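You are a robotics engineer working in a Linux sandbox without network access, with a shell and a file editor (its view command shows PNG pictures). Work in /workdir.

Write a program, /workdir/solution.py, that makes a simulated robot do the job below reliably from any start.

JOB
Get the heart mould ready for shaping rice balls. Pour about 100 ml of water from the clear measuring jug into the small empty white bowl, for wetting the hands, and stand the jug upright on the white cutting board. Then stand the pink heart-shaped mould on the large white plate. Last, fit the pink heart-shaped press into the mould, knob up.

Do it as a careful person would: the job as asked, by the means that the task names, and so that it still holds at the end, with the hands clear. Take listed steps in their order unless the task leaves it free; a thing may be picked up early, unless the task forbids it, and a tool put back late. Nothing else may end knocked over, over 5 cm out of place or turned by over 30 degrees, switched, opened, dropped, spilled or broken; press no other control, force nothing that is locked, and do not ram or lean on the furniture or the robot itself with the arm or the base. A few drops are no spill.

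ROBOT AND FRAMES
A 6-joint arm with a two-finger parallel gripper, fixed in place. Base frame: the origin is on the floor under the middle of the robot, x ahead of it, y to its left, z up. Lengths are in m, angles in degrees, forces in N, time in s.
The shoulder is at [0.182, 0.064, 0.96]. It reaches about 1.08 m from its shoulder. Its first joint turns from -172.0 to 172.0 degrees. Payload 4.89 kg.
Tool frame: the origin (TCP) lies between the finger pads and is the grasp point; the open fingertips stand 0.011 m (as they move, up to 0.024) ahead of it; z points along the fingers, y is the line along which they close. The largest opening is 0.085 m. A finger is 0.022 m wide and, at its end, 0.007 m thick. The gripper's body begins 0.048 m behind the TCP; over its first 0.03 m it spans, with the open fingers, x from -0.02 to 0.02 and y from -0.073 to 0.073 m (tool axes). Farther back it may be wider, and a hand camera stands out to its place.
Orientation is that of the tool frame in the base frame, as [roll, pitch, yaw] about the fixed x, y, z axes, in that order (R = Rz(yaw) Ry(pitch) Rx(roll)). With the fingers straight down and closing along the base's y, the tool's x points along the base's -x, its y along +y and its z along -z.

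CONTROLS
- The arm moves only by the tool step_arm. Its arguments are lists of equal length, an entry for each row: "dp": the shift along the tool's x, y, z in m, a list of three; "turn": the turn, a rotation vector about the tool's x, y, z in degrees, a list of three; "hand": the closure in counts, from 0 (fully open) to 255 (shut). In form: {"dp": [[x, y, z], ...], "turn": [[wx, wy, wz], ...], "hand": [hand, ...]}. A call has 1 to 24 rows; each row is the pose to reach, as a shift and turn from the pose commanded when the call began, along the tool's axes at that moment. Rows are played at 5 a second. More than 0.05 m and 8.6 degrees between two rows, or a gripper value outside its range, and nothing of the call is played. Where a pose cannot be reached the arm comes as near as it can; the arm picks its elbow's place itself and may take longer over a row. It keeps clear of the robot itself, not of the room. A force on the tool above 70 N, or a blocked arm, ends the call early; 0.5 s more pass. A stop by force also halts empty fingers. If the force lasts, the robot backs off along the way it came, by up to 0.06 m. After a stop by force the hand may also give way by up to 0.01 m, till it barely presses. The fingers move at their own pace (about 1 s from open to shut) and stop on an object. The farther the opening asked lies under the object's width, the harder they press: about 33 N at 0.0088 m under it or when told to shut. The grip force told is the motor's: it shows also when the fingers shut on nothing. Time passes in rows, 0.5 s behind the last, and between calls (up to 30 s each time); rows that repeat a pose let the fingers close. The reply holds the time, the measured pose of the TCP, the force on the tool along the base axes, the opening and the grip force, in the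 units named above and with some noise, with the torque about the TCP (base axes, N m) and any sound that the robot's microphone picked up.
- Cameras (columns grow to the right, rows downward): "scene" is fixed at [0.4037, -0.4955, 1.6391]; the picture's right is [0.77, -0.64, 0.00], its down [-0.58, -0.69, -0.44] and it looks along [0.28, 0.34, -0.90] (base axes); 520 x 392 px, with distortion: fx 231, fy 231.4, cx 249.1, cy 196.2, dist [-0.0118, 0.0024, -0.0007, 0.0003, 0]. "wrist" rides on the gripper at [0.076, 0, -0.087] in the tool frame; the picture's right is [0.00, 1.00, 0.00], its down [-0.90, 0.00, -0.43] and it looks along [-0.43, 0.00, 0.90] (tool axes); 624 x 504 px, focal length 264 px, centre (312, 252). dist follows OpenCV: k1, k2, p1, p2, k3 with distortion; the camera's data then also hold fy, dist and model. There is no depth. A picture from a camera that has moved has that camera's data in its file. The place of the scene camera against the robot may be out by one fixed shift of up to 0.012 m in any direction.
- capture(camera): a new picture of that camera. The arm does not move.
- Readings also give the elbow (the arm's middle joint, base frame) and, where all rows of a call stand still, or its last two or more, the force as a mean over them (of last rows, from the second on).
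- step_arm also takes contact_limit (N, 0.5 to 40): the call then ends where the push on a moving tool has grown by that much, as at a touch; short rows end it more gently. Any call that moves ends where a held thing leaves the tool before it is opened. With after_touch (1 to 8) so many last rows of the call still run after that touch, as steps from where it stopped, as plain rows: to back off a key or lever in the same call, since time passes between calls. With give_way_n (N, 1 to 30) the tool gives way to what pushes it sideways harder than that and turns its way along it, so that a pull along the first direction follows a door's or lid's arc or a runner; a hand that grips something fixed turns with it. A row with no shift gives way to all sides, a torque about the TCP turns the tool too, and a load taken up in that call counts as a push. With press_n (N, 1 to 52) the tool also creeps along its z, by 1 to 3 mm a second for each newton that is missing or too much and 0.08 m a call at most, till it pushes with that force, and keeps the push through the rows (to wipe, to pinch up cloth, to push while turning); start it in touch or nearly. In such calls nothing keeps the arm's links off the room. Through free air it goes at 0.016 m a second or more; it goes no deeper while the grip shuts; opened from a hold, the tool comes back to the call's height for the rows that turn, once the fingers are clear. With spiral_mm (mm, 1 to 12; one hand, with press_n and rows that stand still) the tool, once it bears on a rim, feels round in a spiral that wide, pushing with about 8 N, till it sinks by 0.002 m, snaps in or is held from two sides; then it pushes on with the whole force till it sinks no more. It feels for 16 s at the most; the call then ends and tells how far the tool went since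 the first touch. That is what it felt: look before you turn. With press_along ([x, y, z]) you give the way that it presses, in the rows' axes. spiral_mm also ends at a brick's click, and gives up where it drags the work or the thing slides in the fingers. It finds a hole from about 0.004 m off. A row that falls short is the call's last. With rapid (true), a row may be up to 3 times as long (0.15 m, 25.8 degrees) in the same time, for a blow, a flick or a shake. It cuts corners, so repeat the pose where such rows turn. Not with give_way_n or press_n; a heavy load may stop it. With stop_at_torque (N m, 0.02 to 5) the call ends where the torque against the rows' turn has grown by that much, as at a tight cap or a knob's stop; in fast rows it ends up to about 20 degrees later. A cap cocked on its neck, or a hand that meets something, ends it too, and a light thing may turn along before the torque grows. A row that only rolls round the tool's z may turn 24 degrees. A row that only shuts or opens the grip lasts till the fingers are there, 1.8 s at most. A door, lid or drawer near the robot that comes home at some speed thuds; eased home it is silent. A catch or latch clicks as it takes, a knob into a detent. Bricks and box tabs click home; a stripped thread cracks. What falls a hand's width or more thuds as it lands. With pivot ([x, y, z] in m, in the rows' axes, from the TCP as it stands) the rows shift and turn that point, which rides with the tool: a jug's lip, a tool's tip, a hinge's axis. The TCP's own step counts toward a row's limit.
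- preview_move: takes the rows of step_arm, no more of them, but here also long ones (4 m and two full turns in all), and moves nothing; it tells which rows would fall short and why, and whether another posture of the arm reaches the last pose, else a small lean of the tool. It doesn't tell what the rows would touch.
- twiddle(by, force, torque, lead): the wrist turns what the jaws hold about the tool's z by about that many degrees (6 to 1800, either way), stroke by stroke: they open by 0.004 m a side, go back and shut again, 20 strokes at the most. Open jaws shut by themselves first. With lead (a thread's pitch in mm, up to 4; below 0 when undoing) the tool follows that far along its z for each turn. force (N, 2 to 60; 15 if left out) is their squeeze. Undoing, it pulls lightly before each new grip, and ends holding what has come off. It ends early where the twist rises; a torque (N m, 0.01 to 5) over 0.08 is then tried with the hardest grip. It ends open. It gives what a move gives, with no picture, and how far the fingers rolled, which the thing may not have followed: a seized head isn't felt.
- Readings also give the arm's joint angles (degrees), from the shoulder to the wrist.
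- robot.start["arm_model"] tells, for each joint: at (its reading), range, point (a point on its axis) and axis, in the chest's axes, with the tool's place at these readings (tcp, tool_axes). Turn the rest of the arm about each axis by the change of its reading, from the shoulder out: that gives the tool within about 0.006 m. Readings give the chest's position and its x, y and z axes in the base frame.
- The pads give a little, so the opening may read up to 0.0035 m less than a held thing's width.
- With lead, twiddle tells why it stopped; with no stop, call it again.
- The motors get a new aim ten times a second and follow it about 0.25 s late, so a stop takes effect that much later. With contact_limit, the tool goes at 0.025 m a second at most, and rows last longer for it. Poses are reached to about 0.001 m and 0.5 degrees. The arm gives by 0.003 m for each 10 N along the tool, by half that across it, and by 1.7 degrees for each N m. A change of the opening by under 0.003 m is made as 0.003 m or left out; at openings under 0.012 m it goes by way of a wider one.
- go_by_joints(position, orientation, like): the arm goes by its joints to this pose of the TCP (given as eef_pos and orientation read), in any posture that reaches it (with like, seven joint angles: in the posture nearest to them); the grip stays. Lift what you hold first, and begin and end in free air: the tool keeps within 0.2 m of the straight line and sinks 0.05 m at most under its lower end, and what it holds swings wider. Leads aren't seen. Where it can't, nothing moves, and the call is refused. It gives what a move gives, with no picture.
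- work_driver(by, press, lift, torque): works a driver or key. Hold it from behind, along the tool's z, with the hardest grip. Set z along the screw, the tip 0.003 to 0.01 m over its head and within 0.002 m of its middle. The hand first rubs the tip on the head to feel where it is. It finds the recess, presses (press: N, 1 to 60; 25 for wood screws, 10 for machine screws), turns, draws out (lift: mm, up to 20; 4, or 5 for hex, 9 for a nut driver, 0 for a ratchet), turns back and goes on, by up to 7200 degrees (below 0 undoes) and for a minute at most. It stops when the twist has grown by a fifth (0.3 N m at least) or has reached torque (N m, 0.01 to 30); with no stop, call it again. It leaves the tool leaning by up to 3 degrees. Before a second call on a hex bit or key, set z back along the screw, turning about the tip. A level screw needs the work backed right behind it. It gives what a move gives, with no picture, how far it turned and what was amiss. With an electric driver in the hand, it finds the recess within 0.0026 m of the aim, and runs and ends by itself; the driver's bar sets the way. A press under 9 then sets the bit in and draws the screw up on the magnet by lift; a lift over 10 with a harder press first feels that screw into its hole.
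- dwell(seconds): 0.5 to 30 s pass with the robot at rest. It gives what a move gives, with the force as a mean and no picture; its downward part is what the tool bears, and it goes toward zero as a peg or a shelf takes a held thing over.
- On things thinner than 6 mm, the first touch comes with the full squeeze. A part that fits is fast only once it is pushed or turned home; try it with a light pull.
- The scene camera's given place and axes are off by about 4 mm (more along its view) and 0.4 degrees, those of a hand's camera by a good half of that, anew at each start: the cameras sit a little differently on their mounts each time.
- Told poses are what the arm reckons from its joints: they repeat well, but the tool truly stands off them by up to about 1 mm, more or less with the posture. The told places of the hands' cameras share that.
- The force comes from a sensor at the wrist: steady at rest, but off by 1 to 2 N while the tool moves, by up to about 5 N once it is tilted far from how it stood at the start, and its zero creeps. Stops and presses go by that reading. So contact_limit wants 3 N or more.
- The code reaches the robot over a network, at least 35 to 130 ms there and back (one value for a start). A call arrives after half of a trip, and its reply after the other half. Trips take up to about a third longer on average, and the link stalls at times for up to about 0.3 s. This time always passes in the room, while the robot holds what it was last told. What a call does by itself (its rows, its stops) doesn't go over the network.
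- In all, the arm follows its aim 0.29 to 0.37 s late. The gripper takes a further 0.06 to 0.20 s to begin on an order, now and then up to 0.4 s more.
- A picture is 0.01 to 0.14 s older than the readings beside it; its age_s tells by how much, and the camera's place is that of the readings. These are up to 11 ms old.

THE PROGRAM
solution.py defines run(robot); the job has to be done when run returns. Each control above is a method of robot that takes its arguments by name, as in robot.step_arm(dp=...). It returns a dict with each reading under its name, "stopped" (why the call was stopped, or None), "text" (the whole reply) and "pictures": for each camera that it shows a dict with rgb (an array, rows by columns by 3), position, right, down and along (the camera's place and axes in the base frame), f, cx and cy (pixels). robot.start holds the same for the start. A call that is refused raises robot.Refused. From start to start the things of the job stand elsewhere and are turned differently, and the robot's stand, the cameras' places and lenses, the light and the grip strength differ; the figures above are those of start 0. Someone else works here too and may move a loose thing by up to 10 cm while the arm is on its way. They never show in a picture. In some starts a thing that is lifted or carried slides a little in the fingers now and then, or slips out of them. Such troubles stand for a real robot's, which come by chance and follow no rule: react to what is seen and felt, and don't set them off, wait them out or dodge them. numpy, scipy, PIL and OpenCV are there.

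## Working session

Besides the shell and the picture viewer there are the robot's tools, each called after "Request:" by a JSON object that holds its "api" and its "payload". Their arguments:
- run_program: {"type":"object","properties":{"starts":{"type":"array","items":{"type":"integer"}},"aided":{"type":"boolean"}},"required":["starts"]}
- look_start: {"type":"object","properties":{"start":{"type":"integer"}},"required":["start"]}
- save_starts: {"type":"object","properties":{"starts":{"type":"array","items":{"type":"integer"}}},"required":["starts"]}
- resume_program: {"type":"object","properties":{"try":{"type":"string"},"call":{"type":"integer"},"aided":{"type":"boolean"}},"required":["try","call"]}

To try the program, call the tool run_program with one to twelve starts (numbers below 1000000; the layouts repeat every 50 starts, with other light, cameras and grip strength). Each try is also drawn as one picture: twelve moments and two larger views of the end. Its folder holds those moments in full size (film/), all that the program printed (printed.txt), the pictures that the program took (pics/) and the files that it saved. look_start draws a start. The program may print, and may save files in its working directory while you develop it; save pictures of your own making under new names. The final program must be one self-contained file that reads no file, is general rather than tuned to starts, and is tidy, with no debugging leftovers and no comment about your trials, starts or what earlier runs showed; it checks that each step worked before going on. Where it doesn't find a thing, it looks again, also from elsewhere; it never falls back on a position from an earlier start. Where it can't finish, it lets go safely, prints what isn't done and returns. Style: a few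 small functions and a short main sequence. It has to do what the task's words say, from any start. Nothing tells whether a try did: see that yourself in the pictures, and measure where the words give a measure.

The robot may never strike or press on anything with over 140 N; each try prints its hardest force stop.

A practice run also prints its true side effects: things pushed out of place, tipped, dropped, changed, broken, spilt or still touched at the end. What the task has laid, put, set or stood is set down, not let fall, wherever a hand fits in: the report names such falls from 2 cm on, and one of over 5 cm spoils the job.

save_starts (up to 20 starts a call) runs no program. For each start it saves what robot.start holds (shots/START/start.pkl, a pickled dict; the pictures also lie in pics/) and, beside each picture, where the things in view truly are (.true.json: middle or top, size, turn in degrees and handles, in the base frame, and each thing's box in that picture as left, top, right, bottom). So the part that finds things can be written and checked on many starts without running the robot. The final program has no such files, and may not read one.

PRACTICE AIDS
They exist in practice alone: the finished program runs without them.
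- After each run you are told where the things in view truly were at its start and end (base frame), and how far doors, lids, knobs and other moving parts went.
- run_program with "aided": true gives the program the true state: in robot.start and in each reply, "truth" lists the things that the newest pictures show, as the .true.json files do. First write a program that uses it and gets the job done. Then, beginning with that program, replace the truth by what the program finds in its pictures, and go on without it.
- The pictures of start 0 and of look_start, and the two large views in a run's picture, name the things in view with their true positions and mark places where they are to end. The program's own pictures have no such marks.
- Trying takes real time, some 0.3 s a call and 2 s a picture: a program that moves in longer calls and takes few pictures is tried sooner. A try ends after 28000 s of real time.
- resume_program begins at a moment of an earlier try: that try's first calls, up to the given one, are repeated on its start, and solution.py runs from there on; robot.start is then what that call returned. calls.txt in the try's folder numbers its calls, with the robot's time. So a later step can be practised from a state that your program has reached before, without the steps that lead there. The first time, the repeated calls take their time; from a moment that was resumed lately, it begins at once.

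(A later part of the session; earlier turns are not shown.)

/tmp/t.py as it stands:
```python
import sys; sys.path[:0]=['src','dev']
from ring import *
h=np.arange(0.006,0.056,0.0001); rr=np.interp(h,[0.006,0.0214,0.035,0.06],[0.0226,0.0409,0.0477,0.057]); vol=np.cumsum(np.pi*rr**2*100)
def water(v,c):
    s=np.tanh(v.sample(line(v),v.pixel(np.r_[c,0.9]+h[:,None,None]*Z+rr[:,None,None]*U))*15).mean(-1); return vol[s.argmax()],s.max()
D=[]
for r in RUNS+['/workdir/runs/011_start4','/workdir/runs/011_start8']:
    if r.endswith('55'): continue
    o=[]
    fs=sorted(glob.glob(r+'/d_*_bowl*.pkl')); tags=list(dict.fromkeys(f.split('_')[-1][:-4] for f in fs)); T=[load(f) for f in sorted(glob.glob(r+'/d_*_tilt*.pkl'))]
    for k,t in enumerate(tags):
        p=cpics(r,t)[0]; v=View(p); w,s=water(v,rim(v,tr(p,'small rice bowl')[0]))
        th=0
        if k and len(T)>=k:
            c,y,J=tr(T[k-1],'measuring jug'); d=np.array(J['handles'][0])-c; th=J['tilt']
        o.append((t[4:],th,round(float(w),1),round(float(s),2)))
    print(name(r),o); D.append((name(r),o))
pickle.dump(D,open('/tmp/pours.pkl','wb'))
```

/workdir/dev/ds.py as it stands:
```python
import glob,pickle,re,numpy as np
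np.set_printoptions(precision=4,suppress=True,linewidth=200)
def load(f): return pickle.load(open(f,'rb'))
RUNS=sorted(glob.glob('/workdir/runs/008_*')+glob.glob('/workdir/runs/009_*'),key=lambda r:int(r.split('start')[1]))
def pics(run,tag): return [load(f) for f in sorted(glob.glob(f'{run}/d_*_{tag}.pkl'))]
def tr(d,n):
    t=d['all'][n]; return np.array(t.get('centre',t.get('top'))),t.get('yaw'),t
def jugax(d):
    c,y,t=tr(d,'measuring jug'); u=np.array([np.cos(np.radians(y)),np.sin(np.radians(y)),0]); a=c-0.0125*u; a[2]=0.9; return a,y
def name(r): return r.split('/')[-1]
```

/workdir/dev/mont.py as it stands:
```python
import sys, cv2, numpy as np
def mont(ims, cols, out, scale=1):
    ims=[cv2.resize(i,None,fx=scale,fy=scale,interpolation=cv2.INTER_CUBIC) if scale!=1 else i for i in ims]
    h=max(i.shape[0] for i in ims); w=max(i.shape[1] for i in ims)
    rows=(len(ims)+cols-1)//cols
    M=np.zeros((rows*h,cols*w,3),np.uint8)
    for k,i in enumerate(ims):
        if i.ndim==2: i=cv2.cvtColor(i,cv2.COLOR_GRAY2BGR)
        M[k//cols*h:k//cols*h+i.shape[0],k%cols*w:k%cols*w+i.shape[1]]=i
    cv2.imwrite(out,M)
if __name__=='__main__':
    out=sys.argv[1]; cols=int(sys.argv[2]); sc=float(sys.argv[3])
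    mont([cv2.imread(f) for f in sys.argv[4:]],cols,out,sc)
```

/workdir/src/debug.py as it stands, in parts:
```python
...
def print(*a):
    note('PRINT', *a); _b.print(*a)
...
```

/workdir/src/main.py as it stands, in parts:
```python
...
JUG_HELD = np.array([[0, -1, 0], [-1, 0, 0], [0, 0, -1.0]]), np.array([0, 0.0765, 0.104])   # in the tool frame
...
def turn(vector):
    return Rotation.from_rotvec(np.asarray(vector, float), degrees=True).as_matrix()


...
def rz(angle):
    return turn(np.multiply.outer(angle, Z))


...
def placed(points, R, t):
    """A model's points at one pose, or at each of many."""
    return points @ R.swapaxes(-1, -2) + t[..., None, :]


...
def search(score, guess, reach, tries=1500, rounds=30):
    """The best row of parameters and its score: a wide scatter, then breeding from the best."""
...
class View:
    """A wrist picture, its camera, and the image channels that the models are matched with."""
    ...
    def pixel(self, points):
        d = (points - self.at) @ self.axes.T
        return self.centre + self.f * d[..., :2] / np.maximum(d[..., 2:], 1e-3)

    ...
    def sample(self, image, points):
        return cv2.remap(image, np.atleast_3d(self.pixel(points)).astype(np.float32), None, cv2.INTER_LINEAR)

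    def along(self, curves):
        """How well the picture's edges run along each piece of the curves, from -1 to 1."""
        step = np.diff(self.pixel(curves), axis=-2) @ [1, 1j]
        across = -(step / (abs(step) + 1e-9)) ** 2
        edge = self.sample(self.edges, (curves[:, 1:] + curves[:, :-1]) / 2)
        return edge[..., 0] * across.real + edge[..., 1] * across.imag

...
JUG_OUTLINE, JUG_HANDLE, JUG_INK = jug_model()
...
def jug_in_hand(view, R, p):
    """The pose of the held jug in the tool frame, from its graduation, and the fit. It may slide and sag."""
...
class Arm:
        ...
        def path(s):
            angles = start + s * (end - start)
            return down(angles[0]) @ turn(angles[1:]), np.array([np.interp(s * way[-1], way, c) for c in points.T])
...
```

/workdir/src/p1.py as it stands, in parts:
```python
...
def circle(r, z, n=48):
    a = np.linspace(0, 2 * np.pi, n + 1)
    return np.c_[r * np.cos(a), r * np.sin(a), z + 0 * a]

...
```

Request:
{"api": "run_program", "payload": {"starts": [0,4,9,14], "aided": true}}

```text
start 0: the program ran to its end; ended at 185 s after 99 calls; force stops 0; side effects: none; picture: runs/016_start0/film.png
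truly, at the start (base frame, m): measuring jug middle [0.499, -0.417, 0.972], turned -61.0 degrees; small rice bowl middle [0.465, -0.213, 0.93], turned -102.0 degrees; board top [0.815, 0.03, 0.911], turned -89.0 degrees; heart rice mould middle [0.591, 0.057, 0.918], turned -153.0 degrees; serving plate top [0.737, -0.406, 0.906], turned 159.0 degrees; heart rice press middle [0.545, 0.167, 0.928], turned -91.0 degrees; heart mould top [0.591, 0.056, 0.9], turned -153.0 degrees
truly, at the end (base frame, m): measuring jug middle [0.818, 0.012, 0.983], turned -90.0 degrees; small rice bowl middle [0.465, -0.213, 0.93], turned -102.0 degrees; board top [0.815, 0.03, 0.911], turned -89.0 degrees; heart rice mould middle [0.738, -0.408, 0.924], turned -164.0 degrees; heart rice press middle [0.738, -0.409, 0.934], turned -164.0 degrees; serving plate middle [0.737, -0.406, 0.91], turned 159.0 degrees; right unit drawer middle [0.627, -0.25, 0.78], slid to 0.0 (shut 0.0, open 0.475)
truly, parts that move: right unit drawer slides from 0 (shut) to 475 (open) mm: 0 at the start, 0 to 0 on the way, 0 at the end; lunch box catch turns from 0 (shut) to 100 (open) degrees: 0 at the start, 0 to 0 on the way, 0 at the end; lunch box lid turns from 0 (shut) to 105 (open) degrees: -0 at the start, -0 to -0 on the way, -0 at the end
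Done, with about 99 ml in the bowl.

start 4: the program ran to its end; ended at 173 s after 89 calls; force stops 0; side effects: none; picture: runs/016_start4/film.png
truly, at the start (base frame, m): measuring jug middle [0.456, -0.266, 0.972], turned -138.0 degrees; small rice bowl middle [0.483, -0.054, 0.93], turned 125.0 degrees; board top [0.765, 0.08, 0.911], turned -88.0 degrees; heart rice mould middle [0.396, 0.262, 0.918], turned -120.0 degrees; serving plate top [0.725, -0.359, 0.906], turned 80.0 degrees; heart rice press middle [0.575, 0.202, 0.928], turned -11.0 degrees; heart mould top [0.397, 0.262, 0.9], turned -120.0 degrees; white board middle [0.765, 0.08, 0.905], turned -88.0 degrees
truly, at the end (base frame, m): measuring jug middle [0.764, 0.063, 0.983], turned -89.0 degrees; small rice bowl middle [0.483, -0.054, 0.93], turned 125.0 degrees; board top [0.765, 0.08, 0.911], turned -88.0 degrees; heart rice mould middle [0.724, -0.359, 0.924], turned -161.0 degrees; heart rice press middle [0.724, -0.359, 0.934], turned -163.0 degrees; serving plate middle [0.725, -0.359, 0.91], turned 80.0 degrees; lunch box catch middle [0.923, -0.32, 0.944], turned to 0.0 degrees (shut 0.0, open 100.0); lunch box lid middle [0.997, -0.315, 0.967], turned to -0.0 degrees (shut 0.0, open 105.0); dip dish middle [0.88, -0.195, 0.913], turned -90.0 degrees; lunch box middle [1.0, -0.315, 0.921], turned -86.0 degrees; right unit drawer middle [0.577, -0.2, 0.78], slid to 0.0 (shut 0.0, open 0.475)
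truly, parts that move: right unit drawer slides from 0 (shut) to 475 (open) mm: 0 at the start, 0 to 0 on the way, 0 at the end; right middle cupboard door turns from 0 (shut) to 108 (open) degrees: 0 at the start, 0 to 0 on the way, 0 at the end; lunch box catch turns from 0 (shut) to 100 (open) degrees: 0 at the start, 0 to 0 on the way, 0 at the end; lunch box lid turns from 0 (shut) to 105 (open) degrees: -0 at the start, -0 to -0 on the way, -0 at the end
Done, with about 101 ml in the bowl.

start 9: the program ran to its end; ended at 220 s after 124 calls; force stops 0; side effects: none; picture: runs/016_start9/film.png
truly, at the start (base frame, m): measuring jug middle [0.495, -0.341, 0.972], turned -179.0 degrees; small rice bowl middle [0.481, -0.059, 0.93], turned -108.0 degrees; board top [0.815, 0.08, 0.911], turned -88.0 degrees; heart rice mould middle [0.519, 0.099, 0.918], turned -21.0 degrees; serving plate top [0.795, -0.285, 0.906], turned -90.0 degrees; heart rice press middle [0.556, 0.5, 0.928], turned -26.0 degrees; heart mould top [0.519, 0.1, 0.9], turned -21.0 degrees
truly, at the end (base frame, m): measuring jug middle [0.819, 0.061, 0.983], turned -81.0 degrees; small rice bowl middle [0.481, -0.059, 0.93], turned -108.0 degrees; board top [0.815, 0.08, 0.911], turned -88.0 degrees; heart rice mould middle [0.794, -0.289, 0.924], turned -68.0 degrees; serving plate top [0.795, -0.285, 0.906], turned -90.0 degrees; heart rice press middle [0.795, -0.288, 0.934], turned -68.0 degrees; heart mould top [0.795, -0.289, 0.906], turned -68.0 degrees; serving plate middle [0.795, -0.285, 0.91], turned -90.0 degrees; lunch box catch middle [0.973, -0.32, 0.944], turned to 0.0 degrees (shut 0.0, open 100.0); dip dish middle [0.93, -0.195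, 0.913], turned -90.0 degrees; lunch box lid middle [1.047, -0.315, 0.967], turned to -0.0 degrees (shut 0.0, open 105.0); lunch box middle [1.05, -0.315, 0.921], turned -86.0 degrees; right unit drawer middle [0.627, -0.2, 0.78], slid to 0.0 (shut 0.0, open 0.475); nori strip middle [1.048, -0.135, 0.905], its own corners [[1.0, -0.119, 0.904], [1.0, -0.151, 0.904], [1.095, -0.151, 0.904], [1.095, -0.119, 0.904]], 100% lying open; nori strip middle [1.05, -0.085, 0.905], its own corners [[1.004, -0.064, 0.904], [1.001, -0.097, 0.904], [1.096, -0.106, 0.904], [1.099, -0.073, 0.904]], 100% lying open; nori tray middle [1.05, -0.085, 0.906], turned -93.0 degrees
truly, parts that move: right unit drawer slides from 0 (shut) to 475 (open) mm: 0 at the start, 0 to 0 on the way, 0 at the end; lunch box catch turns from 0 (shut) to 100 (open) degrees: 0 at the start, 0 to 0 on the way, 0 at the end; lunch box lid turns from 0 (shut) to 105 (open) degrees: -0 at the start, -0 to -0 on the way, -0 at the end; kitchen scale tare button slides from 0 (shut) to 2 (open) mm: -0 at the start, -0 to -0 on the way, -0 at the end
pour_water: what was held slipped
fit_press: what was held slipped
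Done, with about 113 ml in the bowl.

start 14: the program ran to its end; ended at 167 s after 88 calls; force stops 0; side effects: none; picture: runs/016_start14/film.png
truly, at the start (base frame, m): measuring jug middle [0.504, -0.2, 0.972], turned 67.0 degrees; small rice bowl middle [0.434, 0.154, 0.93], turned 90.0 degrees; board top [0.815, 0.13, 0.911], turned -89.0 degrees; heart rice mould middle [0.429, 0.03, 0.918], turned -169.0 degrees; serving plate top [0.755, -0.261, 0.906], turned 2.0 degrees; heart rice press middle [0.535, 0.43, 0.928], turned -83.0 degrees; heart mould top [0.429, 0.029, 0.9], turned -169.0 degrees
truly, at the end (base frame, m): small rice bowl middle [0.434, 0.154, 0.93], turned 90.0 degrees; heart rice mould middle [0.755, -0.26, 0.924], turned 112.0 degrees; serving plate top [0.755, -0.261, 0.906], turned 2.0 degrees; heart rice press middle [0.754, -0.261, 0.934], turned 112.0 degrees; heart mould top [0.754, -0.26, 0.906], turned 112.0 degrees; serving plate middle [0.755, -0.261, 0.91], turned 2.0 degrees; lunch box catch middle [0.973, -0.271, 0.944], turned to 0.0 degrees (shut 0.0, open 100.0); lunch box lid middle [1.047, -0.265, 0.967], turned to -0.0 degrees (shut 0.0, open 105.0); dip dish middle [0.93, -0.145, 0.913], turned -90.0 degrees; lunch box middle [1.05, -0.265, 0.921], turned -86.0 degrees; nori strip middle [1.048, -0.085, 0.905], its own corners [[1.0, -0.069, 0.904], [1.0, -0.102, 0.904], [1.095, -0.102, 0.904], [1.095, -0.069, 0.904]], 100% lying open; nori strip middle [1.05, -0.035, 0.905], its own corners [[1.004, -0.015, 0.904], [1.001, -0.047, 0.904], [1.096, -0.056, 0.904], [1.099, -0.023, 0.904]], 100% lying open; nori tray middle [1.05, -0.035, 0.906], turned -93.0 degrees; right unit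 drawer middle [0.627, -0.15, 0.78], slid to 0.0 (shut 0.0, open 0.475); nori strip middle [1.052, 0.015, 0.905], its own corners [[1.005, 0.032, 0.904], [1.004, -0.001, 0.904], [1.099, -0.003, 0.904], [1.1, 0.03, 0.904]], 100% lying open
truly, parts that move: right unit drawer slides from 0 (shut) to 475 (open) mm: 0 at the start, 0 to 0 on the way, 0 at the end; lunch box catch turns from 0 (shut) to 100 (open) degrees: 0 at the start, 0 to 0 on the way, 0 at the end; lunch box lid turns from 0 (shut) to 105 (open) degrees: -0 at the start, -0 to -0 on the way, -0 at the end
Done, with about 133 ml in the bowl.
```

```bash
cd /workdir && ls runs/016_start14 | head -50; cat runs/016_start14/log.txt; grep -h -E "POURED|level|STEP|PRINT|stopped|!" runs/016_start{0,4,9}/log.txt
```

```text
calls.txt
d_00.pkl
d_01.pkl
d_02.pkl
d_03.pkl
d_04.pkl
d_05.pkl
d_06.pkl
d_07.pkl
d_08.pkl
d_09.pkl
d_10.pkl
d_11.pkl
d_12.pkl
d_13.pkl
d_14.pkl
d_15.pkl
d_16.pkl
d_17.pkl
d_18.pkl
d_19.pkl
d_20.pkl
d_21.pkl
d_22.pkl
d_23.pkl
d_24.pkl
d_25.pkl
d_26.pkl
d_27.pkl
film
film.png
log.txt
pics
printed.txt
solution.py
   0.0 c0 p-1 mount [ 0.0011  0.0021 -0.0005] 0.563
   0.0 c0 p-1 STEP survey
   7.1 c6 p2 rim 0.059 [0.4356 0.155 ] 0.959
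   7.1 c6 p2 rim 0.100 [ 0.7568 -0.2634] 0.963
   7.1 c6 p2 board [ 0.8147  0.1314 90.653 ] 0.998
   7.1 c6 p2 spot [ 0.4976 -0.2145] 0.476
   7.1 c6 p2 heart mould [0.4296 0.0316 0.9   ] -169.230 0.998
   7.1 c6 p2 heart press [0.5372 0.4301 0.9   ] -83.574 0.988
   7.1 c6 p2 rim 0.107 [0.7254 0.1531] 0.350
   7.1 c6 p2 clutter [array([0.722, 0.408, 0.92 ]), array([0.8898, 0.4114, 0.92  ])]
   7.1 c6 p2 STEP pour_water
  16.0 c8 p3 spot [ 0.4991 -0.2128] 0.700
  16.0 c8 p3 jug [ 0.4988 -0.2124 67.3893] 0.637
  24.9 c12 p4 jug [ 0.5    -0.2134 67.4907] 0.341
  28.9 c14 p5 jug [ 0.5002 -0.2114 65.4947] 0.185
  31.0 c15 p5 gap 0.052
  33.4 c16 p5 level [ 0.499  -0.2128  0.0303  0.0501] 0.369
  42.6 c19 p6 rim 0.059 [0.4361 0.154 ] 0.968
  42.6 c19 p6 jug held [-0.277  -0.0577  1.0959  0.6888  0.4309  2.3305] 0.431
  42.6 c19 p6 bowl water [0.4369 0.1535 0.0225] 0.045
  42.6 c19 p6 POURED 0.000 tilt 0 water 190.761
  48.5 c22 p7 jug held [-0.6615 -0.1235  1.0035  0.7774  0.3897  2.2733] 0.747
  52.4 c24 p8 jug held [-0.1529 -0.0626  1.1202  0.7924  0.4888  2.1359] 0.805
  53.9 c26 p9 jug held [-0.0837 -0.0376  1.2241  0.9167  0.3634  1.9599] 0.781
  62.5 c30 p10 rim 0.059 [0.4358 0.1546] 0.969
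  62.5 c30 p10 jug held [-1.7768  0.1572  0.1655  0.4204  0.0935  7.3922] 0.362
  62.5 c30 p10 bowl water [0.4349 0.1546 0.0207] 0.573
  62.5 c30 p10 POURED 47.406 tilt 68.294 water 188.167
  68.6 c33 p11 jug held [-2.3744  1.032   0.5523  0.8875  0.3917 12.399 ] 0.554
  72.5 c35 p12 jug held [-1.1691  0.5846  0.9928  1.9992  0.5585  8.5337] 0.576
  74.0 c37 p13 jug held [-1.1848  0.5843  1.1725  2.1145  0.7017  9.1301] 0.577
  82.1 c41 p14 rim 0.059 [0.4359 0.1543] 0.969
  82.1 c41 p14 jug held [-1.6792  0.906   0.2472  0.6098  0.1272 10.8922] 0.292
  82.1 c41 p14 bowl water [0.4348 0.1547 0.0347] 0.446
  82.1 c41 p14 POURED 132.695 tilt 73.442 water 221.862
  82.1 c41 p14 STEP stand_jug
  85.3 c43 p15 board [ 0.8149  0.1284 91.1512] 0.985
  90.4 c45 p15   stopped stopped in row 12: the force on the tool changed b [0.8158, 0.0526, 1.0349] [0.0, 0.2, -2.0] 0.048
  90.4 c45 p15 set down [0.0004 0.0005 0.009 ]
  95.0 c49 p16 jug [  0.8166   0.1256 -97.34  ] 0.366
  95.0 c49 p16 STEP stand_mould
  97.6 c51 p17 heart mould [0.4295 0.0303 0.9   ] -169.217 1.000
 102.0 c54 p18 in place 0.967
 104.9 c56 p19 in place 0.863
 107.0 c57 p19 gap 0.003
 109.1 c58 p19 route [ 0.6986 -0.2267  0.7053 -0.232 ] 0.055
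 113.2 c60 p20 rim 0.100 [ 0.7548 -0.2616] 0.927
 118.6 c62 p20   stopped stopped in row 14: the force on the tool changed b [0.7619, -0.2376, 0.9363] [-0.1, 0.5, 1.4] 0.003
 118.6 c62 p20 set down [ 0.0001 -0.      0.0003]
 124.9 c67 p21 heart mould [ 0.7554 -0.261   0.906 ] 112.142 0.999
 124.9 c67 p21 rim 0.100 [ 0.7558 -0.2601] 0.982
 124.9 c67 p21 STEP fit_press
 126.5 c69 p22 heart mould [ 0.7553 -0.2611  0.906 ] 112.302 0.999
 126.5 c69 p22 mould floor 0.020
 132.0 c71 p23 heart press [0.5358 0.4303 0.9   ] -82.537 0.998
 137.3 c74 p24 in place 0.944
 140.2 c76 p25 in place 0.852
 142.2 c77 p25 gap 0.027
 143.8 c78 p25 route [ 0.652  -0.3646  0.8    -0.3821] 0.035
 152.9 c81 p26 press held [-4.4608 -0.5567 -1.569  -0.0894  0.1109 -1.0741] 0.743
 152.9 c81 p26 heart mould [ 0.755 -0.261  0.906] 112.172 1.000
 160.7 c83 p26   stopped stopped in row 22: the force on the tool changed b [0.7556, -0.2604, 0.9664] [-0.6, -0.2, 1.0] 0.026
 160.7 c83 p26 inserted [ 0.     -0.0001  0.0005]
 167.0 c88 p27 heart mould [ 0.7566 -0.2592  0.906 ] 112.126 1.000
 167.0 c88 p27 mould floor 0.217
 167.0 c88 p27 knob [-0.0022 -0.0012] 1.255
 167.0 c88 p27 PRINT Done, with about 133 ml in the bowl.
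   0.0 c0 p-1 STEP survey
   9.2 c6 p2 STEP pour_water
  32.5 c15 p5 level [ 0.4921 -0.406   0.0379  0.0498] 0.404
  37.8 c17 p6 POURED 0.000 tilt 0 water 245.612
  56.9 c28 p10 POURED 7.337 tilt 63.727 water 202.949
  76.4 c39 p14 POURED 61.476 tilt 67.186 water 214.425
  95.8 c50 p18 POURED 98.804 tilt 70.680 water 214.229
  95.8 c50 p18 STEP stand_jug
 106.3 c54 p19   stopped stopped in row 15: the force on the tool changed b [0.8174, -0.05, 1.0163] [-0.3, 0.2, -2.0] 0.051
 111.0 c58 p20 STEP stand_mould
 135.2 c72 p24   stopped stopped in row 14: the force on the tool changed b [0.7521, -0.3871, 0.937] [-0.1, 0.0, 0.7] 0.003
 143.4 c77 p25 STEP fit_press
 177.0 c94 p30   stopped stopped in row 13: the force on the tool changed b [0.7372, -0.4087, 0.9673] [0.2, -0.1, 1.0] 0.026
 184.4 c99 p31 PRINT Done, with about 99 ml in the bowl.
   0.0 c0 p-1 STEP survey
   8.9 c6 p2 STEP pour_water
  32.3 c15 p5 level [ 0.4673 -0.2563  0.0351  0.0505] 0.474
  35.1 c17 p6 POURED 0.000 tilt 0 water 225.510
  55.2 c28 p10 POURED 38.555 tilt 65.337 water 214.065
  75.6 c39 p14 POURED 101.012 tilt 70.717 water 216.078
  75.6 c39 p14 STEP stand_jug
  85.2 c43 p15   stopped stopped in row 14: the force on the tool changed b [0.7648, 0.0018, 1.0163] [-0.1, -0.8, -1.4] 0.051
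  90.5 c47 p16 STEP stand_mould
 120.1 c62 p20   stopped stopped in row 14: the force on the tool changed b [0.7398, -0.3383, 0.9365] [0.1, -0.6, 1.7] 0.003
 127.7 c67 p21 STEP fit_press
 165.7 c84 p26   stopped stopped in row 12: the force on the tool changed b [0.7242, -0.3578, 0.9677] [-0.2, -0.2, 1.0] 0.026
 173.0 c89 p27 PRINT Done, with about 101 ml in the bowl.
   0.0 c0 p-1 STEP survey
   8.5 c6 p2 STEP pour_water
  31.3 c15 p5   stopped stopped in row 8: the held thing left the tool; th [0.4341, -0.3429, 1.0981] [0.2, -0.4, -0.2] 0.003
  31.3 c15 p5 PRINT pour_water: what was held slipped
  36.5 c18 p5 STEP pour_water
  51.9 c27 p8 level [ 0.5023 -0.3526  0.0335  0.051 ] 0.376
  54.7 c29 p9 POURED None tilt 0 water 213.923
  73.7 c40 p13 POURED 57.704 tilt 66.276 water 221.627
  93.0 c51 p17 POURED 112.639 tilt 69.943 water 235.266
  93.0 c51 p17 STEP stand_jug
 101.3 c55 p18   stopped stopped in row 10: the force on the tool changed b [0.8161, 0.0014, 1.0398] [0.1, -0.1, -2.4] 0.047
 106.0 c59 p19 STEP stand_mould
 128.2 c72 p23   stopped stopped in row 14: the force on the tool changed b [0.7888, -0.3103, 0.9367] [-0.6, 0.5, 1.1] 0.003
 136.4 c77 p24 STEP fit_press
 157.4 c89 p28   stopped stopped in row 11: the held thing left the tool; t [0.6002, 0.2002, 0.9986] [-0.9, 0.2, -0.5] 0.000
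 157.4 c89 p28 PRINT fit_press: what was held slipped
 162.3 c92 p28 STEP fit_press
 200.1 c113 p35   stopped stopped in row 10: the force on the tool changed b [0.7941, -0.2866, 1.0023] [0.0, 0.2, 0.6] 0.026
 212.1 c119 p36   stopped stopped in row 13: the force on the tool changed b [0.7942, -0.289, 0.9664] [0.2, 0.2, 0.0] 0.026
 219.5 c124 p37 PRINT Done, with about 113 ml in the bowl.
```

View /workdir/runs/016_start14/film.png

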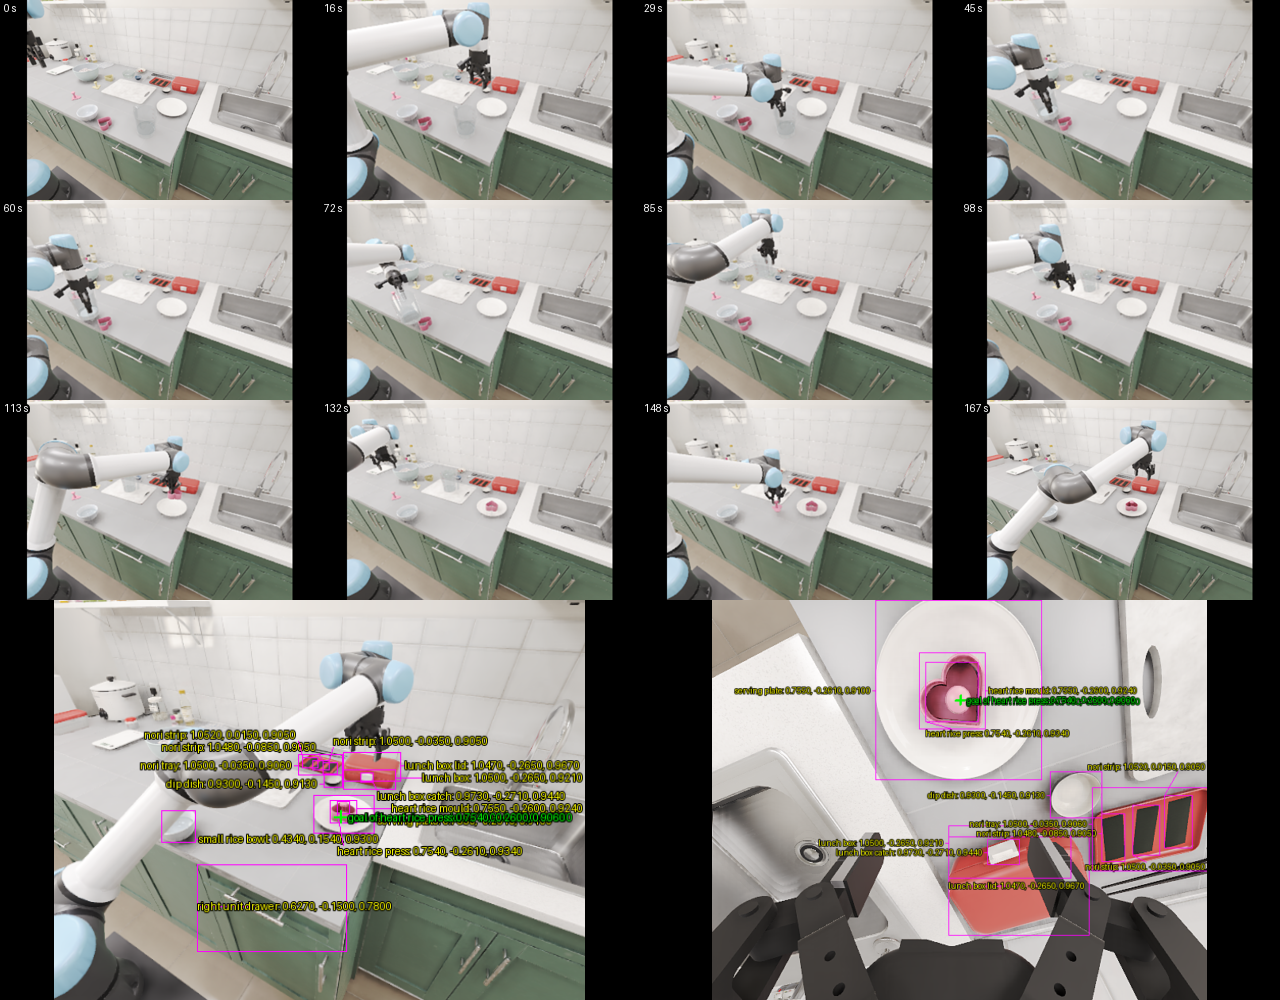

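```bash
cd /workdir && cat dev/t.py; python -c "
import pickle
d=pickle.load(open('runs/016_start14/d_13.pkl','rb'))
for k in ('measuring jug','small rice bowl'): print(d['all'].get(k))
"; sed -n 25,45p runs/016_start14/calls.txt | cut -c1-200; cat runs/016_start9/log.txt | sed -n 20,60p
```

```text
import sys,time; sys.path[:0]=['/workdir/src','/workdir/dev']
import importlib, os
from ds import *
from mont import mont
import see as S
from see import *
ALL=RUNS+sorted(glob.glob('/workdir/runs/01[01]_*'))
OFF=load('/workdir/dev/off.pkl')
LOGS=[]
def note(*a): LOGS.append(a)
S.note=note
def views(r,tag): return [(View(p,p['R']@OFF[r]),p) for p in pics(r,tag)]
{'name': 'measuring jug', 'centre': [0.385, 0.058, 1.057], 'size': [0.173, 0.12, 0.145], 'yaw': -133.0, 'tilt': 76, 'foot_top_z': [0.952, 1.162], 'handles': [[0.375, 0.05, 1.136]]}
{'name': 'small rice bowl', 'centre': [0.434, 0.154, 0.93], 'size': [0.118, 0.115, 0.061], 'yaw': 90.0, 'tilt': 0, 'foot_top_z': [0.9, 0.961]}
25 53.9 s step_arm
26 54.0 s capture
27 55.4 s step_arm
28 59.5 s step_arm
29 62.5 s step_arm
30 62.5 s capture
31 65.1 s step_arm
32 68.6 s step_arm
33 68.6 s capture
34 72.5 s step_arm
35 72.5 s capture
36 74.0 s step_arm
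37 74.0 s capture
38 75.4 s step_arm
39 79.8 s step_arm
40 82.1 s step_arm
41 82.1 s capture
42 85.3 s step_arm
43 85.4 s capture
44 87.5 s step_arm
45 90.4 s step_arm
  36.5 c18 p5 STEP pour_water
  38.8 c20 p6 spot [ 0.5021 -0.353 ] 0.742
  38.8 c20 p6 jug [   0.5026   -0.3516 -189.5415] 0.620
  43.6 c23 p7 jug [  0.5005  -0.3516 170.7875] 0.227
  47.5 c25 p8 jug [  0.4994  -0.3511 168.3722] 0.188
  49.6 c26 p8 gap 0.051
  51.9 c27 p8 level [ 0.5023 -0.3526  0.0335  0.051 ] 0.376
  54.7 c29 p9 rim 0.059 [ 0.4814 -0.0604] 0.943
  54.7 c29 p9 jug held [-0.3935  0.1434  0.5858 -0.7418 -0.2396  3.6038] 0.468
  54.7 c29 p9 bowl water [ 0.4796 -0.0614  0.0397] 0.029
  54.7 c29 p9 POURED None tilt 0 water 213.923
  60.4 c32 p10 jug held [-0.147   0.053   0.2139 -0.889  -0.2693  2.0693] 0.839
  64.2 c34 p11 jug held [-0.7748  0.2099  0.899  -0.3649 -0.0833  3.8753] 0.946
  65.6 c36 p12 jug held [-0.9024  0.17    0.6647 -0.5513 -0.0229  3.531 ] 0.938
  73.7 c40 p13 rim 0.059 [ 0.4815 -0.0604] 0.948
  73.7 c40 p13 jug held [-1.3033  0.2324  0.5306 -0.5496 -0.1223  3.6898] 0.474
  73.7 c40 p13 bowl water [ 0.4813 -0.0604  0.0226] 0.619
  73.7 c40 p13 POURED 57.704 tilt 66.276 water 221.627
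  79.6 c43 p14 jug held [-0.8534  0.0734  0.3415 -0.621  -0.1538  2.7681] 0.869
  83.5 c45 p15 jug held [-1.172   0.2599  0.5131 -0.4892  0.0153  3.5997] 0.950
  85.0 c47 p16 jug held [-1.2419  0.1596  0.3017 -0.6341 -0.126   3.1772] 0.951
  93.0 c51 p17 rim 0.059 [ 0.4812 -0.0605] 0.958
  93.0 c51 p17 jug held [ 1.2146  0.7677  0.0668 -1.0899 -0.2483 10.107 ] 0.493
  93.0 c51 p17 bowl water [ 0.4809 -0.0601  0.0318] 0.536
  93.0 c51 p17 POURED 112.639 tilt 69.943 water 235.266
  93.0 c51 p17 STEP stand_jug
  96.6 c53 p18 board [ 0.8049 -0.0329 -0.0242] 0.531
 101.3 c55 p18   stopped stopped in row 10: the force on the tool changed b [0.8161, 0.0014, 1.0398] [0.1, -0.1, -2.4] 0.047
 101.3 c55 p18 set down [-0.0001  0.0009  0.0147]
 106.0 c59 p19 jug [  0.8176   0.0722 -80.751 ] 0.292
 106.0 c59 p19 STEP stand_mould
 108.3 c61 p20 heart mould [0.5194 0.0972 0.9   ] -21.126 0.996
 111.8 c64 p21 in place 0.957
 114.6 c66 p22 in place 0.997
 116.6 c67 p22 gap 0.003
 118.7 c68 p22 route [0.5826 0.0422 0.6128 0.0025] 0.082
 122.9 c70 p23 rim 0.100 [ 0.7956 -0.2861] 0.850
 128.2 c72 p23   stopped stopped in row 14: the force on the tool changed b [0.7888, -0.3103, 0.9367] [-0.6, 0.5, 1.1] 0.003
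 128.2 c72 p23 set down [ 0.0004 -0.0002  0.0007]
 136.4 c77 p24 heart mould [ 0.7955 -0.2873  0.906 ] -68.452 0.998
 136.4 c77 p24 rim 0.100 [ 0.7955 -0.2848] 0.933
```

```bash
cd /workdir && cat dev/ds.py dev/mont.py; cat > dev/u.py <<'E'
import sys,time,glob,pickle,os; sys.path[:0]=['/workdir/src','/workdir/dev']
import numpy as np, cv2
import main as M
from main import *
from mont import mont
LOGS=[]
def note(*a): LOGS.append(a)
M.note=note
np.set_printoptions(precision=4,suppress=True,linewidth=200)
def err_of(run):
    l=open(run+'/log.txt').readline(); return np.array([float(x) for x in l[l.index('[')+1:l.index(']')].split()])
def pic(run,n):
    d=pickle.load(open('%s/d_%02d.pkl'%(run,n),'rb')); return View(d,d['R']@err_of(run)),d
def draw(im,view,pts,col,s=1):
    for q in view.pixel(np.asarray(pts).reshape(-1,3)): cv2.circle(im,(int((q[0]+.5)*s),int((q[1]+.5)*s)),1,col,-1)
E
cat > /tmp/a.py <<'E'
import sys; sys.path.insert(0,'/workdir/dev')
from u import *
run='runs/016_start14'; ims=[]
for n in range(6,15):
    v,d=pic(run,n); t=d['all']['measuring jug']
    (Rh,ph),fit=jug_in_hand(v,d['R'],d['tcp'])
    Rj=d['R']@Rh; foot=d['tcp']+d['R']@ph
    print(n,'tilt est %.1f true %s'%(np.degrees(np.arccos(Rj[2,2])),t['tilt']),LOGS[-1][1:], 'gap',d['gap'], t['centre'], t['handles'], 'handle in tool',d['R'].T@(np.array(t['handles'][0])-d['tcp']),'centre',d['R'].T@(np.array(t['centre'])-d['tcp']))
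    if n in (9,13):
        im=cv2.resize(d['rgb'],None,fx=2,fy=2,interpolation=cv2.INTER_CUBIC); draw(im,v,placed(JUG_INK,Rj,foot),(0,200,0),2); draw(im,v,placed(JUG_OUTLINE,Rj,foot),(0,0,255),2); ims.append(im[100:800,300:1248])
cv2.imwrite('/tmp/o.png',np.hstack(ims)[...,::-1])
E
OMP_NUM_THREADS=1 python /tmp/a.py
```

```text
import glob,pickle,re,numpy as np
np.set_printoptions(precision=4,suppress=True,linewidth=200)
def load(f): return pickle.load(open(f,'rb'))
RUNS=sorted(glob.glob('/workdir/runs/008_*')+glob.glob('/workdir/runs/009_*'),key=lambda r:int(r.split('start')[1]))
def pics(run,tag): return [load(f) for f in sorted(glob.glob(f'{run}/d_*_{tag}.pkl'))]
def tr(d,n):
    t=d['all'][n]; return np.array(t.get('centre',t.get('top'))),t.get('yaw'),t
def jugax(d):
    c,y,t=tr(d,'measuring jug'); u=np.array([np.cos(np.radians(y)),np.sin(np.radians(y)),0]); a=c-0.0125*u; a[2]=0.9; return a,y
def name(r): return r.split('/')[-1]
import sys, cv2, numpy as np
def mont(ims, cols, out, scale=1):
    ims=[cv2.resize(i,None,fx=scale,fy=scale,interpolation=cv2.INTER_CUBIC) if scale!=1 else i for i in ims]
    h=max(i.shape[0] for i in ims); w=max(i.shape[1] for i in ims)
    rows=(len(ims)+cols-1)//cols
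    M=np.zeros((rows*h,cols*w,3),np.uint8)
    for k,i in enumerate(ims):
        if i.ndim==2: i=cv2.cvtColor(i,cv2.COLOR_GRAY2BGR)
        M[k//cols*h:k//cols*h+i.shape[0],k%cols*w:k%cols*w+i.shape[1]]=i
    cv2.imwrite(out,M)
if __name__=='__main__':
    out=sys.argv[1]; cols=int(sys.argv[2]); sc=float(sys.argv[3])
    mont([cv2.imread(f) for f in sys.argv[4:]],cols,out,sc)
6 tilt est 0.6 true 1 (array([-0.3617, -0.1227,  1.0504,  1.2607,  0.5794,  2.1851]), np.float64(0.4242460402903879)) gap 0.0512 [0.541, 0.185, 1.071] [[0.502, 0.114, 1.078]] handle in tool [ 0.0021 -0.0198  0.0254] centre [0.0006 0.0612 0.0324]
7 tilt est 54.5 true 54 (array([-0.5429,  0.0083,  0.8558,  1.0667,  0.4476,  1.5778]), np.float64(0.744368646468938)) gap 0.0512 [0.38, 0.05, 1.066] [[0.361, 0.014, 1.135]] handle in tool [ 0.002  -0.019   0.0258] centre [0.0002 0.0608 0.0321]
8 tilt est 69.1 true 69 (array([-0.3434,  0.0366,  0.9692,  1.4581,  0.4494,  1.1339]), np.float64(0.7959434720573565)) gap 0.0512 [0.384, 0.056, 1.052] [[0.373, 0.036, 1.129]] handle in tool [ 0.0022 -0.0192  0.0261] centre [0.0006 0.0609 0.0318]
9 tilt est 68.2 true 68 (array([-0.1251,  0.092 ,  1.0499,  1.4147,  0.404 ,  1.0018]), np.float64(0.7728003727821251)) gap 0.0512 [0.385, 0.057, 1.052] [[0.374, 0.036, 1.129]] handle in tool [ 0.0026 -0.0195  0.0253] centre [0.0006 0.0608 0.0318]
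10 tilt est 2.4 true 0 (array([-1.9496,  0.1688, -0.0004,  0.975 ,  0.1745,  7.1575]), np.float64(0.35726601846275857)) gap 0.0492 [0.541, 0.185, 1.066] [[0.5, 0.115, 1.073]] handle in tool [ 0.005  -0.0196  0.0303] centre [0.0011 0.0614 0.0378]
11 tilt est 59.8 true 63 (array([-2.1809,  1.1446,  0.2275,  1.2707,  0.4984, 11.276 ]), np.float64(0.5460457201631312)) gap 0.0484 [0.378, 0.048, 1.059] [[0.359, 0.025, 1.133]] handle in tool [ 0.0085 -0.0188  0.0323] centre [0.0022 0.0603 0.0413]
12 tilt est 74.1 true 77 (array([-2.0963,  1.2182,  0.3436,  1.4139,  0.5722, 11.4323]), np.float64(0.5662185030376488)) gap 0.0484 [0.386, 0.061, 1.058] [[0.376, 0.054, 1.138]] handle in tool [ 0.0084 -0.0194  0.032 ] centre [0.0024 0.0609 0.0407]
13 tilt est 73.0 true 76 (array([-2.083 ,  1.1178,  0.3727,  1.1816,  0.6115, 11.4615]), np.float64(0.56970135477698)) gap 0.0484 [0.385, 0.058, 1.057] [[0.375, 0.05, 1.136]] handle in tool [ 0.0085 -0.0187  0.0325] centre [0.0023 0.0606 0.0416]
14 tilt est 2.1 true 1 (array([-1.8213,  0.8607,  0.085 ,  0.833 ,  0.1896, 10.2172]), np.float64(0.2884119221299272)) gap 0.0484 [0.539, 0.186, 1.062] [[0.497, 0.118, 1.07]] handle in tool [ 0.0083 -0.0189  0.0326] centre [0.0026 0.0608 0.0407]
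```

View /tmp/o.png

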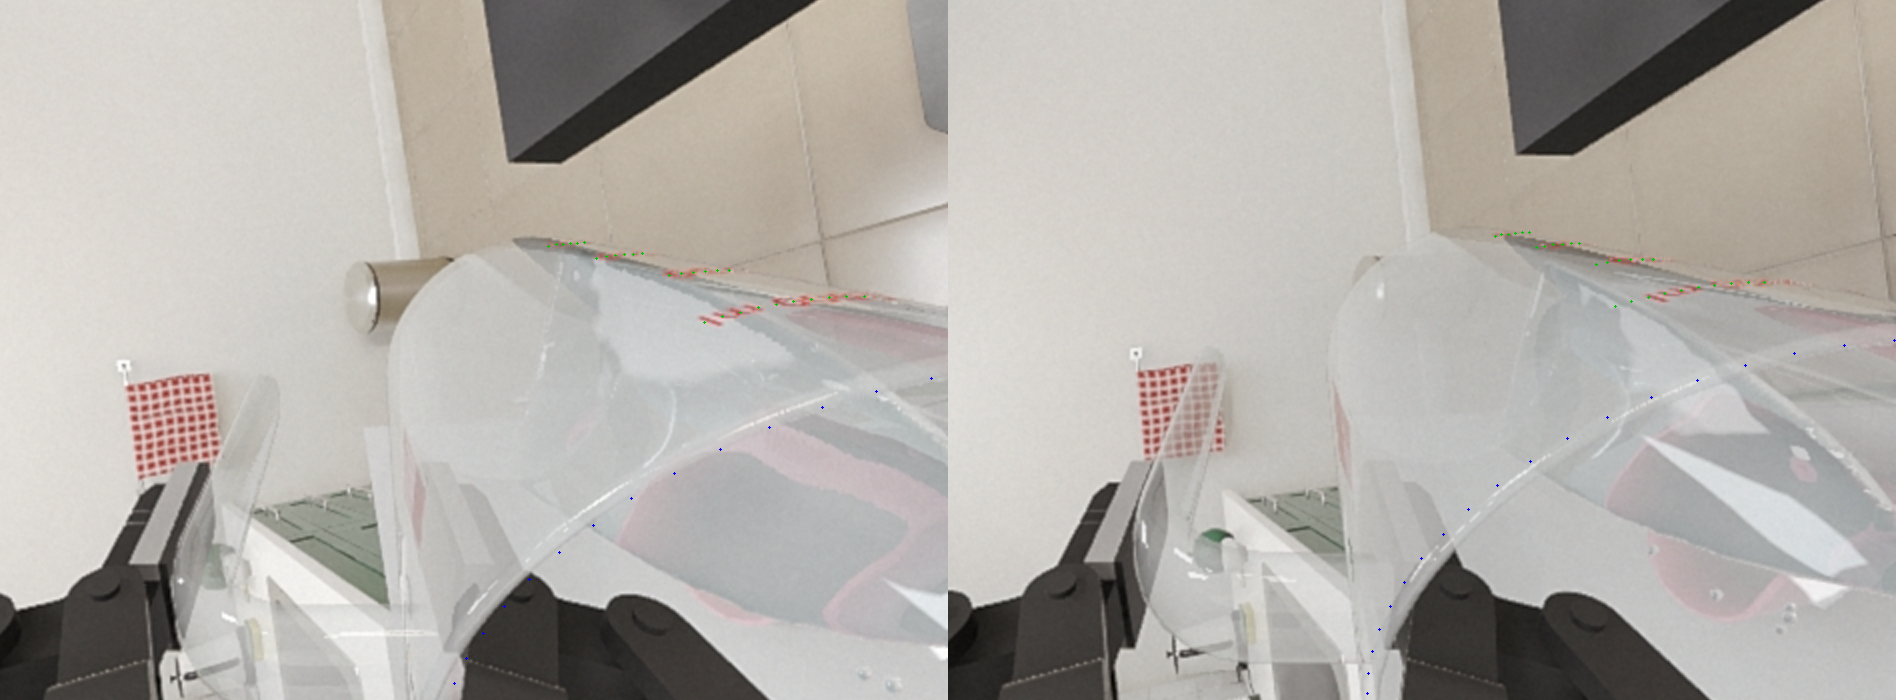

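```bash
cd /workdir && cat > /tmp/a.py <<'E'
import sys; sys.path.insert(0,'/workdir/dev')
from u import *
from ds import RUNS, load, pics
OFF=load('/workdir/dev/off.pkl')
import collections
tags=collections.Counter(f.split('_')[-1] for r in OFF for f in glob.glob(r+'/d_*.pkl')); print(tags)
data=[]
for r in OFF:
    for f in sorted(glob.glob(r+'/d_*.pkl')):
        d=load(f); t=d.get('all',{}).get('measuring jug')
        if t and t.get('tilt',0)>40: 
            h=d['R'].T@(np.array(t['handles'][0])-d['tcp']); c=d['R'].T@(np.array(t['centre'])-d['tcp'])
            data.append((f,h,c))
last=None
for f,h,c in data:
    key=f.split('/')[-2]
    if last is None or last[0]!=key or abs(last[1]-h).max()>0.002: print(key,f.split('/')[-1],h*1000,c*1000,'spin %.1f'%np.degrees((h[0]-c[0])/0.08)); last=key,h
E
OMP_NUM_THREADS=1 python /tmp/a.py
```

```text
Counter({'pressheld.pkl': 149, 'survey.pkl': 82, 'press1.pkl': 42, 'press2.pkl': 39, 'press3.pkl': 34, 'mould2.pkl': 31, 'mould3.pkl': 24, 'mouldheld.pkl': 24, 'tilt.pkl': 24, 'jug1.pkl': 22, 'bowl65.pkl': 22, 'bowl0.pkl': 22, 'jug2.pkl': 18, 'board.pkl': 18, 'jugset.pkl': 18, 'jug3.pkl': 18, 'mouldset.pkl': 16, 'plate.pkl': 16, 'mould1.pkl': 16, 'over.pkl': 16, 'bowl68.pkl': 16, 'pair.pkl': 15, 'final.pkl': 14, 'entry.pkl': 14, 'pressshut.pkl': 14, 'bowl67.pkl': 6, 'bowl71.pkl': 6, 'jugend.pkl': 6, 'bowl69.pkl': 6, 'bowl61.pkl': 6, 'bowl63.pkl': 6, 'bowl73.pkl': 6, 'tilt61.pkl': 2, 'tilt63.pkl': 2, 'tilt67.pkl': 2, 'tilt73.pkl': 2, 'tilt65.pkl': 2, 'tilt69.pkl': 2, 'jugshut.pkl': 2, 'tilt71.pkl': 2})
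009_start4 d_08_tilt.pkl [  1.0332 -18.877   26.1789] [ 0.9396 61.6483 30.8341] spin 0.1
009_start6 d_08_tilt.pkl [ -2.045  -18.5616  29.2523] [ 0.1969 60.8563 36.5169] spin -1.6
009_start8 d_08_tilt.pkl [  0.0428 -18.435   26.2007] [-0.1434 61.756  31.3353] spin 0.1
009_start9 d_08_tilt.pkl [ -0.0677 -19.0912  26.8056] [-0.3496 62.1463 31.9427] spin 0.2
009_start9 d_10_tilt.pkl [  0.3361 -18.6363  30.1096] [ 0.6011 61.1745 38.1199] spin -0.2
009_start10 d_08_tilt.pkl [ -2.6383 -19.4482  32.0658] [-0.2598 60.6402 42.3214] spin -1.7
009_start11 d_08_tilt.pkl [ -0.2103 -18.5975  27.8149] [-0.13   62.2502 34.2677] spin -0.1
009_start13 d_08_tilt.pkl [ -1.2182 -18.8892  25.7367] [-0.9997 62.3036 31.0921] spin -0.2
009_start14 d_08_tilt.pkl [  0.6978 -19.5932  32.1551] [ 0.1652 60.815  41.7066] spin 0.4
009_start18 d_08_tilt.pkl [  3.7208 -19.22    32.1891] [ 0.5775 60.189  41.5877] spin 2.3
009_start24 d_08_tilt.pkl [ -0.1593 -19.8242  27.2042] [-0.224  61.0666 33.0924] spin 0.0
009_start57 d_08_tilt.pkl [ -0.0547 -19.2836  27.1569] [-0.4257 62.0242 32.6248] spin 0.3
011_start4 d_12_tilt61.pkl [  0.2546 -18.2922  26.9034] [ 0.3215 62.3543 32.1139] spin -0.0
011_start8 d_12_tilt61.pkl [ -1.0839 -18.1152  26.1054] [-1.0393 62.1566 31.6212] spin -0.0
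```

```bash
cd /workdir && cat > dev/jh.py <<'E'
import sys; sys.path.insert(0,'/workdir/dev')
from u import *
from ds import load
OFF=load('/workdir/dev/off.pkl')
def data(tilted=True):
    out=[]
    for r in OFF:
        for f in sorted(glob.glob(r+'/d_*tilt*.pkl')):
            d=load(f); out.append((f,View(d,d['R']@OFF[r]),d))
    for r in sorted(glob.glob('/workdir/runs/01[6-9]_*')+glob.glob('/workdir/runs/02*')):
        if not os.path.exists(r+'/log.txt'): continue
        for l in open(r+'/log.txt'):
            if 'jug held' in l:
                n=int(l.split()[2][1:]); d=load('%s/d_%02d.pkl'%(r,n))
                if 'measuring jug' in d['all'] and (d['R'][2,2]>-0.9)==tilted: out.append(('%s/%d'%(r,n),View(d,d['R']@err_of(r)),d))
    return out
def variant(view,R,p,wr=0.0,tries=12000,show=False):
    def pose(c):
        sag=turn(c[:,:3]); return sag@JUG_HELD[0], sag@JUG_HELD[1]+c[:,3:]/1000
    def score(c):
        a,b=pose(c); ink=placed(JUG_INK,a,b)@R.T+p
        doubt=0.01*((c/[5,3,4,4,1,30])**2).sum(1)
        s=np.tanh(12*view.sample(view.red_ink,ink)).mean(-1)-doubt
        if wr:
            rim=placed(JUG_OUTLINE[43:66],a,b)@R.T+p
            s=s+wr*view.along(rim).mean(-1)
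        return s
    c,fit=search(score,[2,0,0,0,0,14],[7,6,9,8,2,20],tries,45)
    return tuple(x[0] for x in pose(c[None])),fit,c
if __name__=='__main__':
    D=data(); print(len(D))
    for wr in (0,0.3):
        E=[];t0=time.time()
        for f,v,d in D:
            t=d['all']['measuring jug']
            (Rh,ph),fit,c=variant(v,d['R'],d['tcp'],wr)
            Rj=d['R']@Rh; e=np.degrees(np.arccos(Rj[2,2]))-t['tilt']; E.append(e)
            if abs(e)>0.9 or '016_start14' in f: print(f[14:],'%.1f fit %.2f'%(e,fit),c.round(1))
        print(wr,np.mean(E),np.std(E),(time.time()-t0)/len(D))
E
OMP_NUM_THREADS=1 python dev/jh.py
```

```text
65
009_start4/d_08_tilt.pkl 1.0 fit 0.87 [-1.1  0.6  1.2  2.   0.5  2.2]
009_start55/d_08_tilt.pkl 66.3 fit 0.10 [ 1.2 -1.3  3.9 -3.5  0.2 -6. ]
009_start55/d_10_tilt.pkl 72.0 fit 0.10 [ 4.2  0.   2.5 -4.4 -0.1  6.9]
016_start0/15 1.2 fit 0.89 [-0.7  0.7  1.1 -1.7  0.   5.2]
016_start14/7 0.6 fit 0.76 [-0.4  0.1  1.7  2.   0.1  2.2]
016_start14/8 0.2 fit 0.82 [-0.2  0.1  1.8  2.3  0.2  1.8]
016_start14/9 0.3 fit 0.79 [-0.   0.2  1.9  2.2  0.2  1.9]
016_start14/11 -1.5 fit 0.59 [-0.5  1.1  3.   4.6  0.3 10.2]
016_start14/12 0.6 fit 0.64 [1.4 0.8 4.7 6.9 0.4 7.6]
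016_start14/13 0.6 fit 0.64 [1.5 0.9 4.9 6.8 0.5 7.8]
016_start4/8 1.0 fit 0.85 [-0.5  0.1  1.2  2.   0.1  1. ]
016_start4/12 1.1 fit 0.86 [-0.6  0.2  1.   1.3  0.2  1.6]
016_start4/13 1.2 fit 0.86 [-0.5  0.1  1.   1.6  0.5  1.2]
0 2.444461655701422 11.906818661060619 0.03730976398174579
009_start4/d_08_tilt.pkl 1.0 fit 0.87 [-1.1  0.6  1.2  2.   0.5  2.2]
009_start55/d_08_tilt.pkl 66.3 fit 0.10 [ 1.3 -1.3  4.1 -3.3  0.  -6. ]
009_start55/d_10_tilt.pkl 72.2 fit 0.10 [ 4.4  0.4  2.5 -4.5 -0.1  7. ]
016_start0/15 1.2 fit 0.89 [-0.7  0.7  1.1 -1.7  0.   5.2]
016_start0/17 1.1 fit 0.89 [-0.9  0.7  1.3 -1.2  0.1  5.1]
016_start14/7 0.6 fit 0.76 [-0.4  0.1  1.7  2.   0.1  2.2]
016_start14/8 0.2 fit 0.82 [-0.2  0.1  1.8  2.3  0.2  1.8]
016_start14/9 0.3 fit 0.79 [-0.   0.2  1.9  2.2  0.2  1.9]
016_start14/11 -1.5 fit 0.59 [-0.5  1.1  3.   4.6  0.3 10.2]
016_start14/12 0.6 fit 0.64 [1.4 0.8 4.7 6.9 0.4 7.6]
016_start14/13 0.6 fit 0.64 [1.5 0.9 4.9 6.8 0.5 7.8]
016_start4/8 1.0 fit 0.85 [-0.5  0.1  1.2  2.   0.1  1. ]
016_start4/12 1.1 fit 0.86 [-0.6  0.2  1.   1.3  0.2  1.6]
016_start4/13 1.2 fit 0.86 [-0.5  0.1  1.   1.6  0.5  1.2]
0.3 2.452929472758927 11.920507670978052 0.08795337310204139
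```

```bash
cd /workdir && cat > /tmp/a.py <<'E'
import sys; sys.path.insert(0,'/workdir/dev')
from jh import *
def wall(angle,z): return rz(angle)[:,:,0]*(0.0503+0.066*z[:,None])+z[:,None]*Z
SIL=wall(np.r_[np.full(12,9.5),np.linspace(9.5,-99,14)[1:-1],np.full(12,-99)],np.r_[np.linspace(.12,0,12),np.zeros(12),np.linspace(0,.12,12)])
ims=[]
for run,n in (('runs/016_start14',9),('runs/016_start14',13),('runs/016_start0',15),('runs/016_start9',15)):
    v,d=pic(run,n)
    (Rh,ph),fit,c=variant(v,d['R'],d['tcp'],0)
    Rj=d['R']@Rh; foot=d['tcp']+d['R']@ph
    im=cv2.resize(d['rgb'],None,fx=2,fy=2,interpolation=cv2.INTER_CUBIC); draw(im,v,placed(JUG_INK,Rj,foot),(0,200,0),2); draw(im,v,placed(JUG_OUTLINE,Rj,foot),(0,0,255),2);draw(im,v,placed(SIL,Rj,foot),(255,0,0),2); ims.append(im[250:750,400:1248,::-1].copy())
mont(ims,2,'/tmp/o.png')
E
OMP_NUM_THREADS=1 python /tmp/a.py
```

```text
(no output)
```

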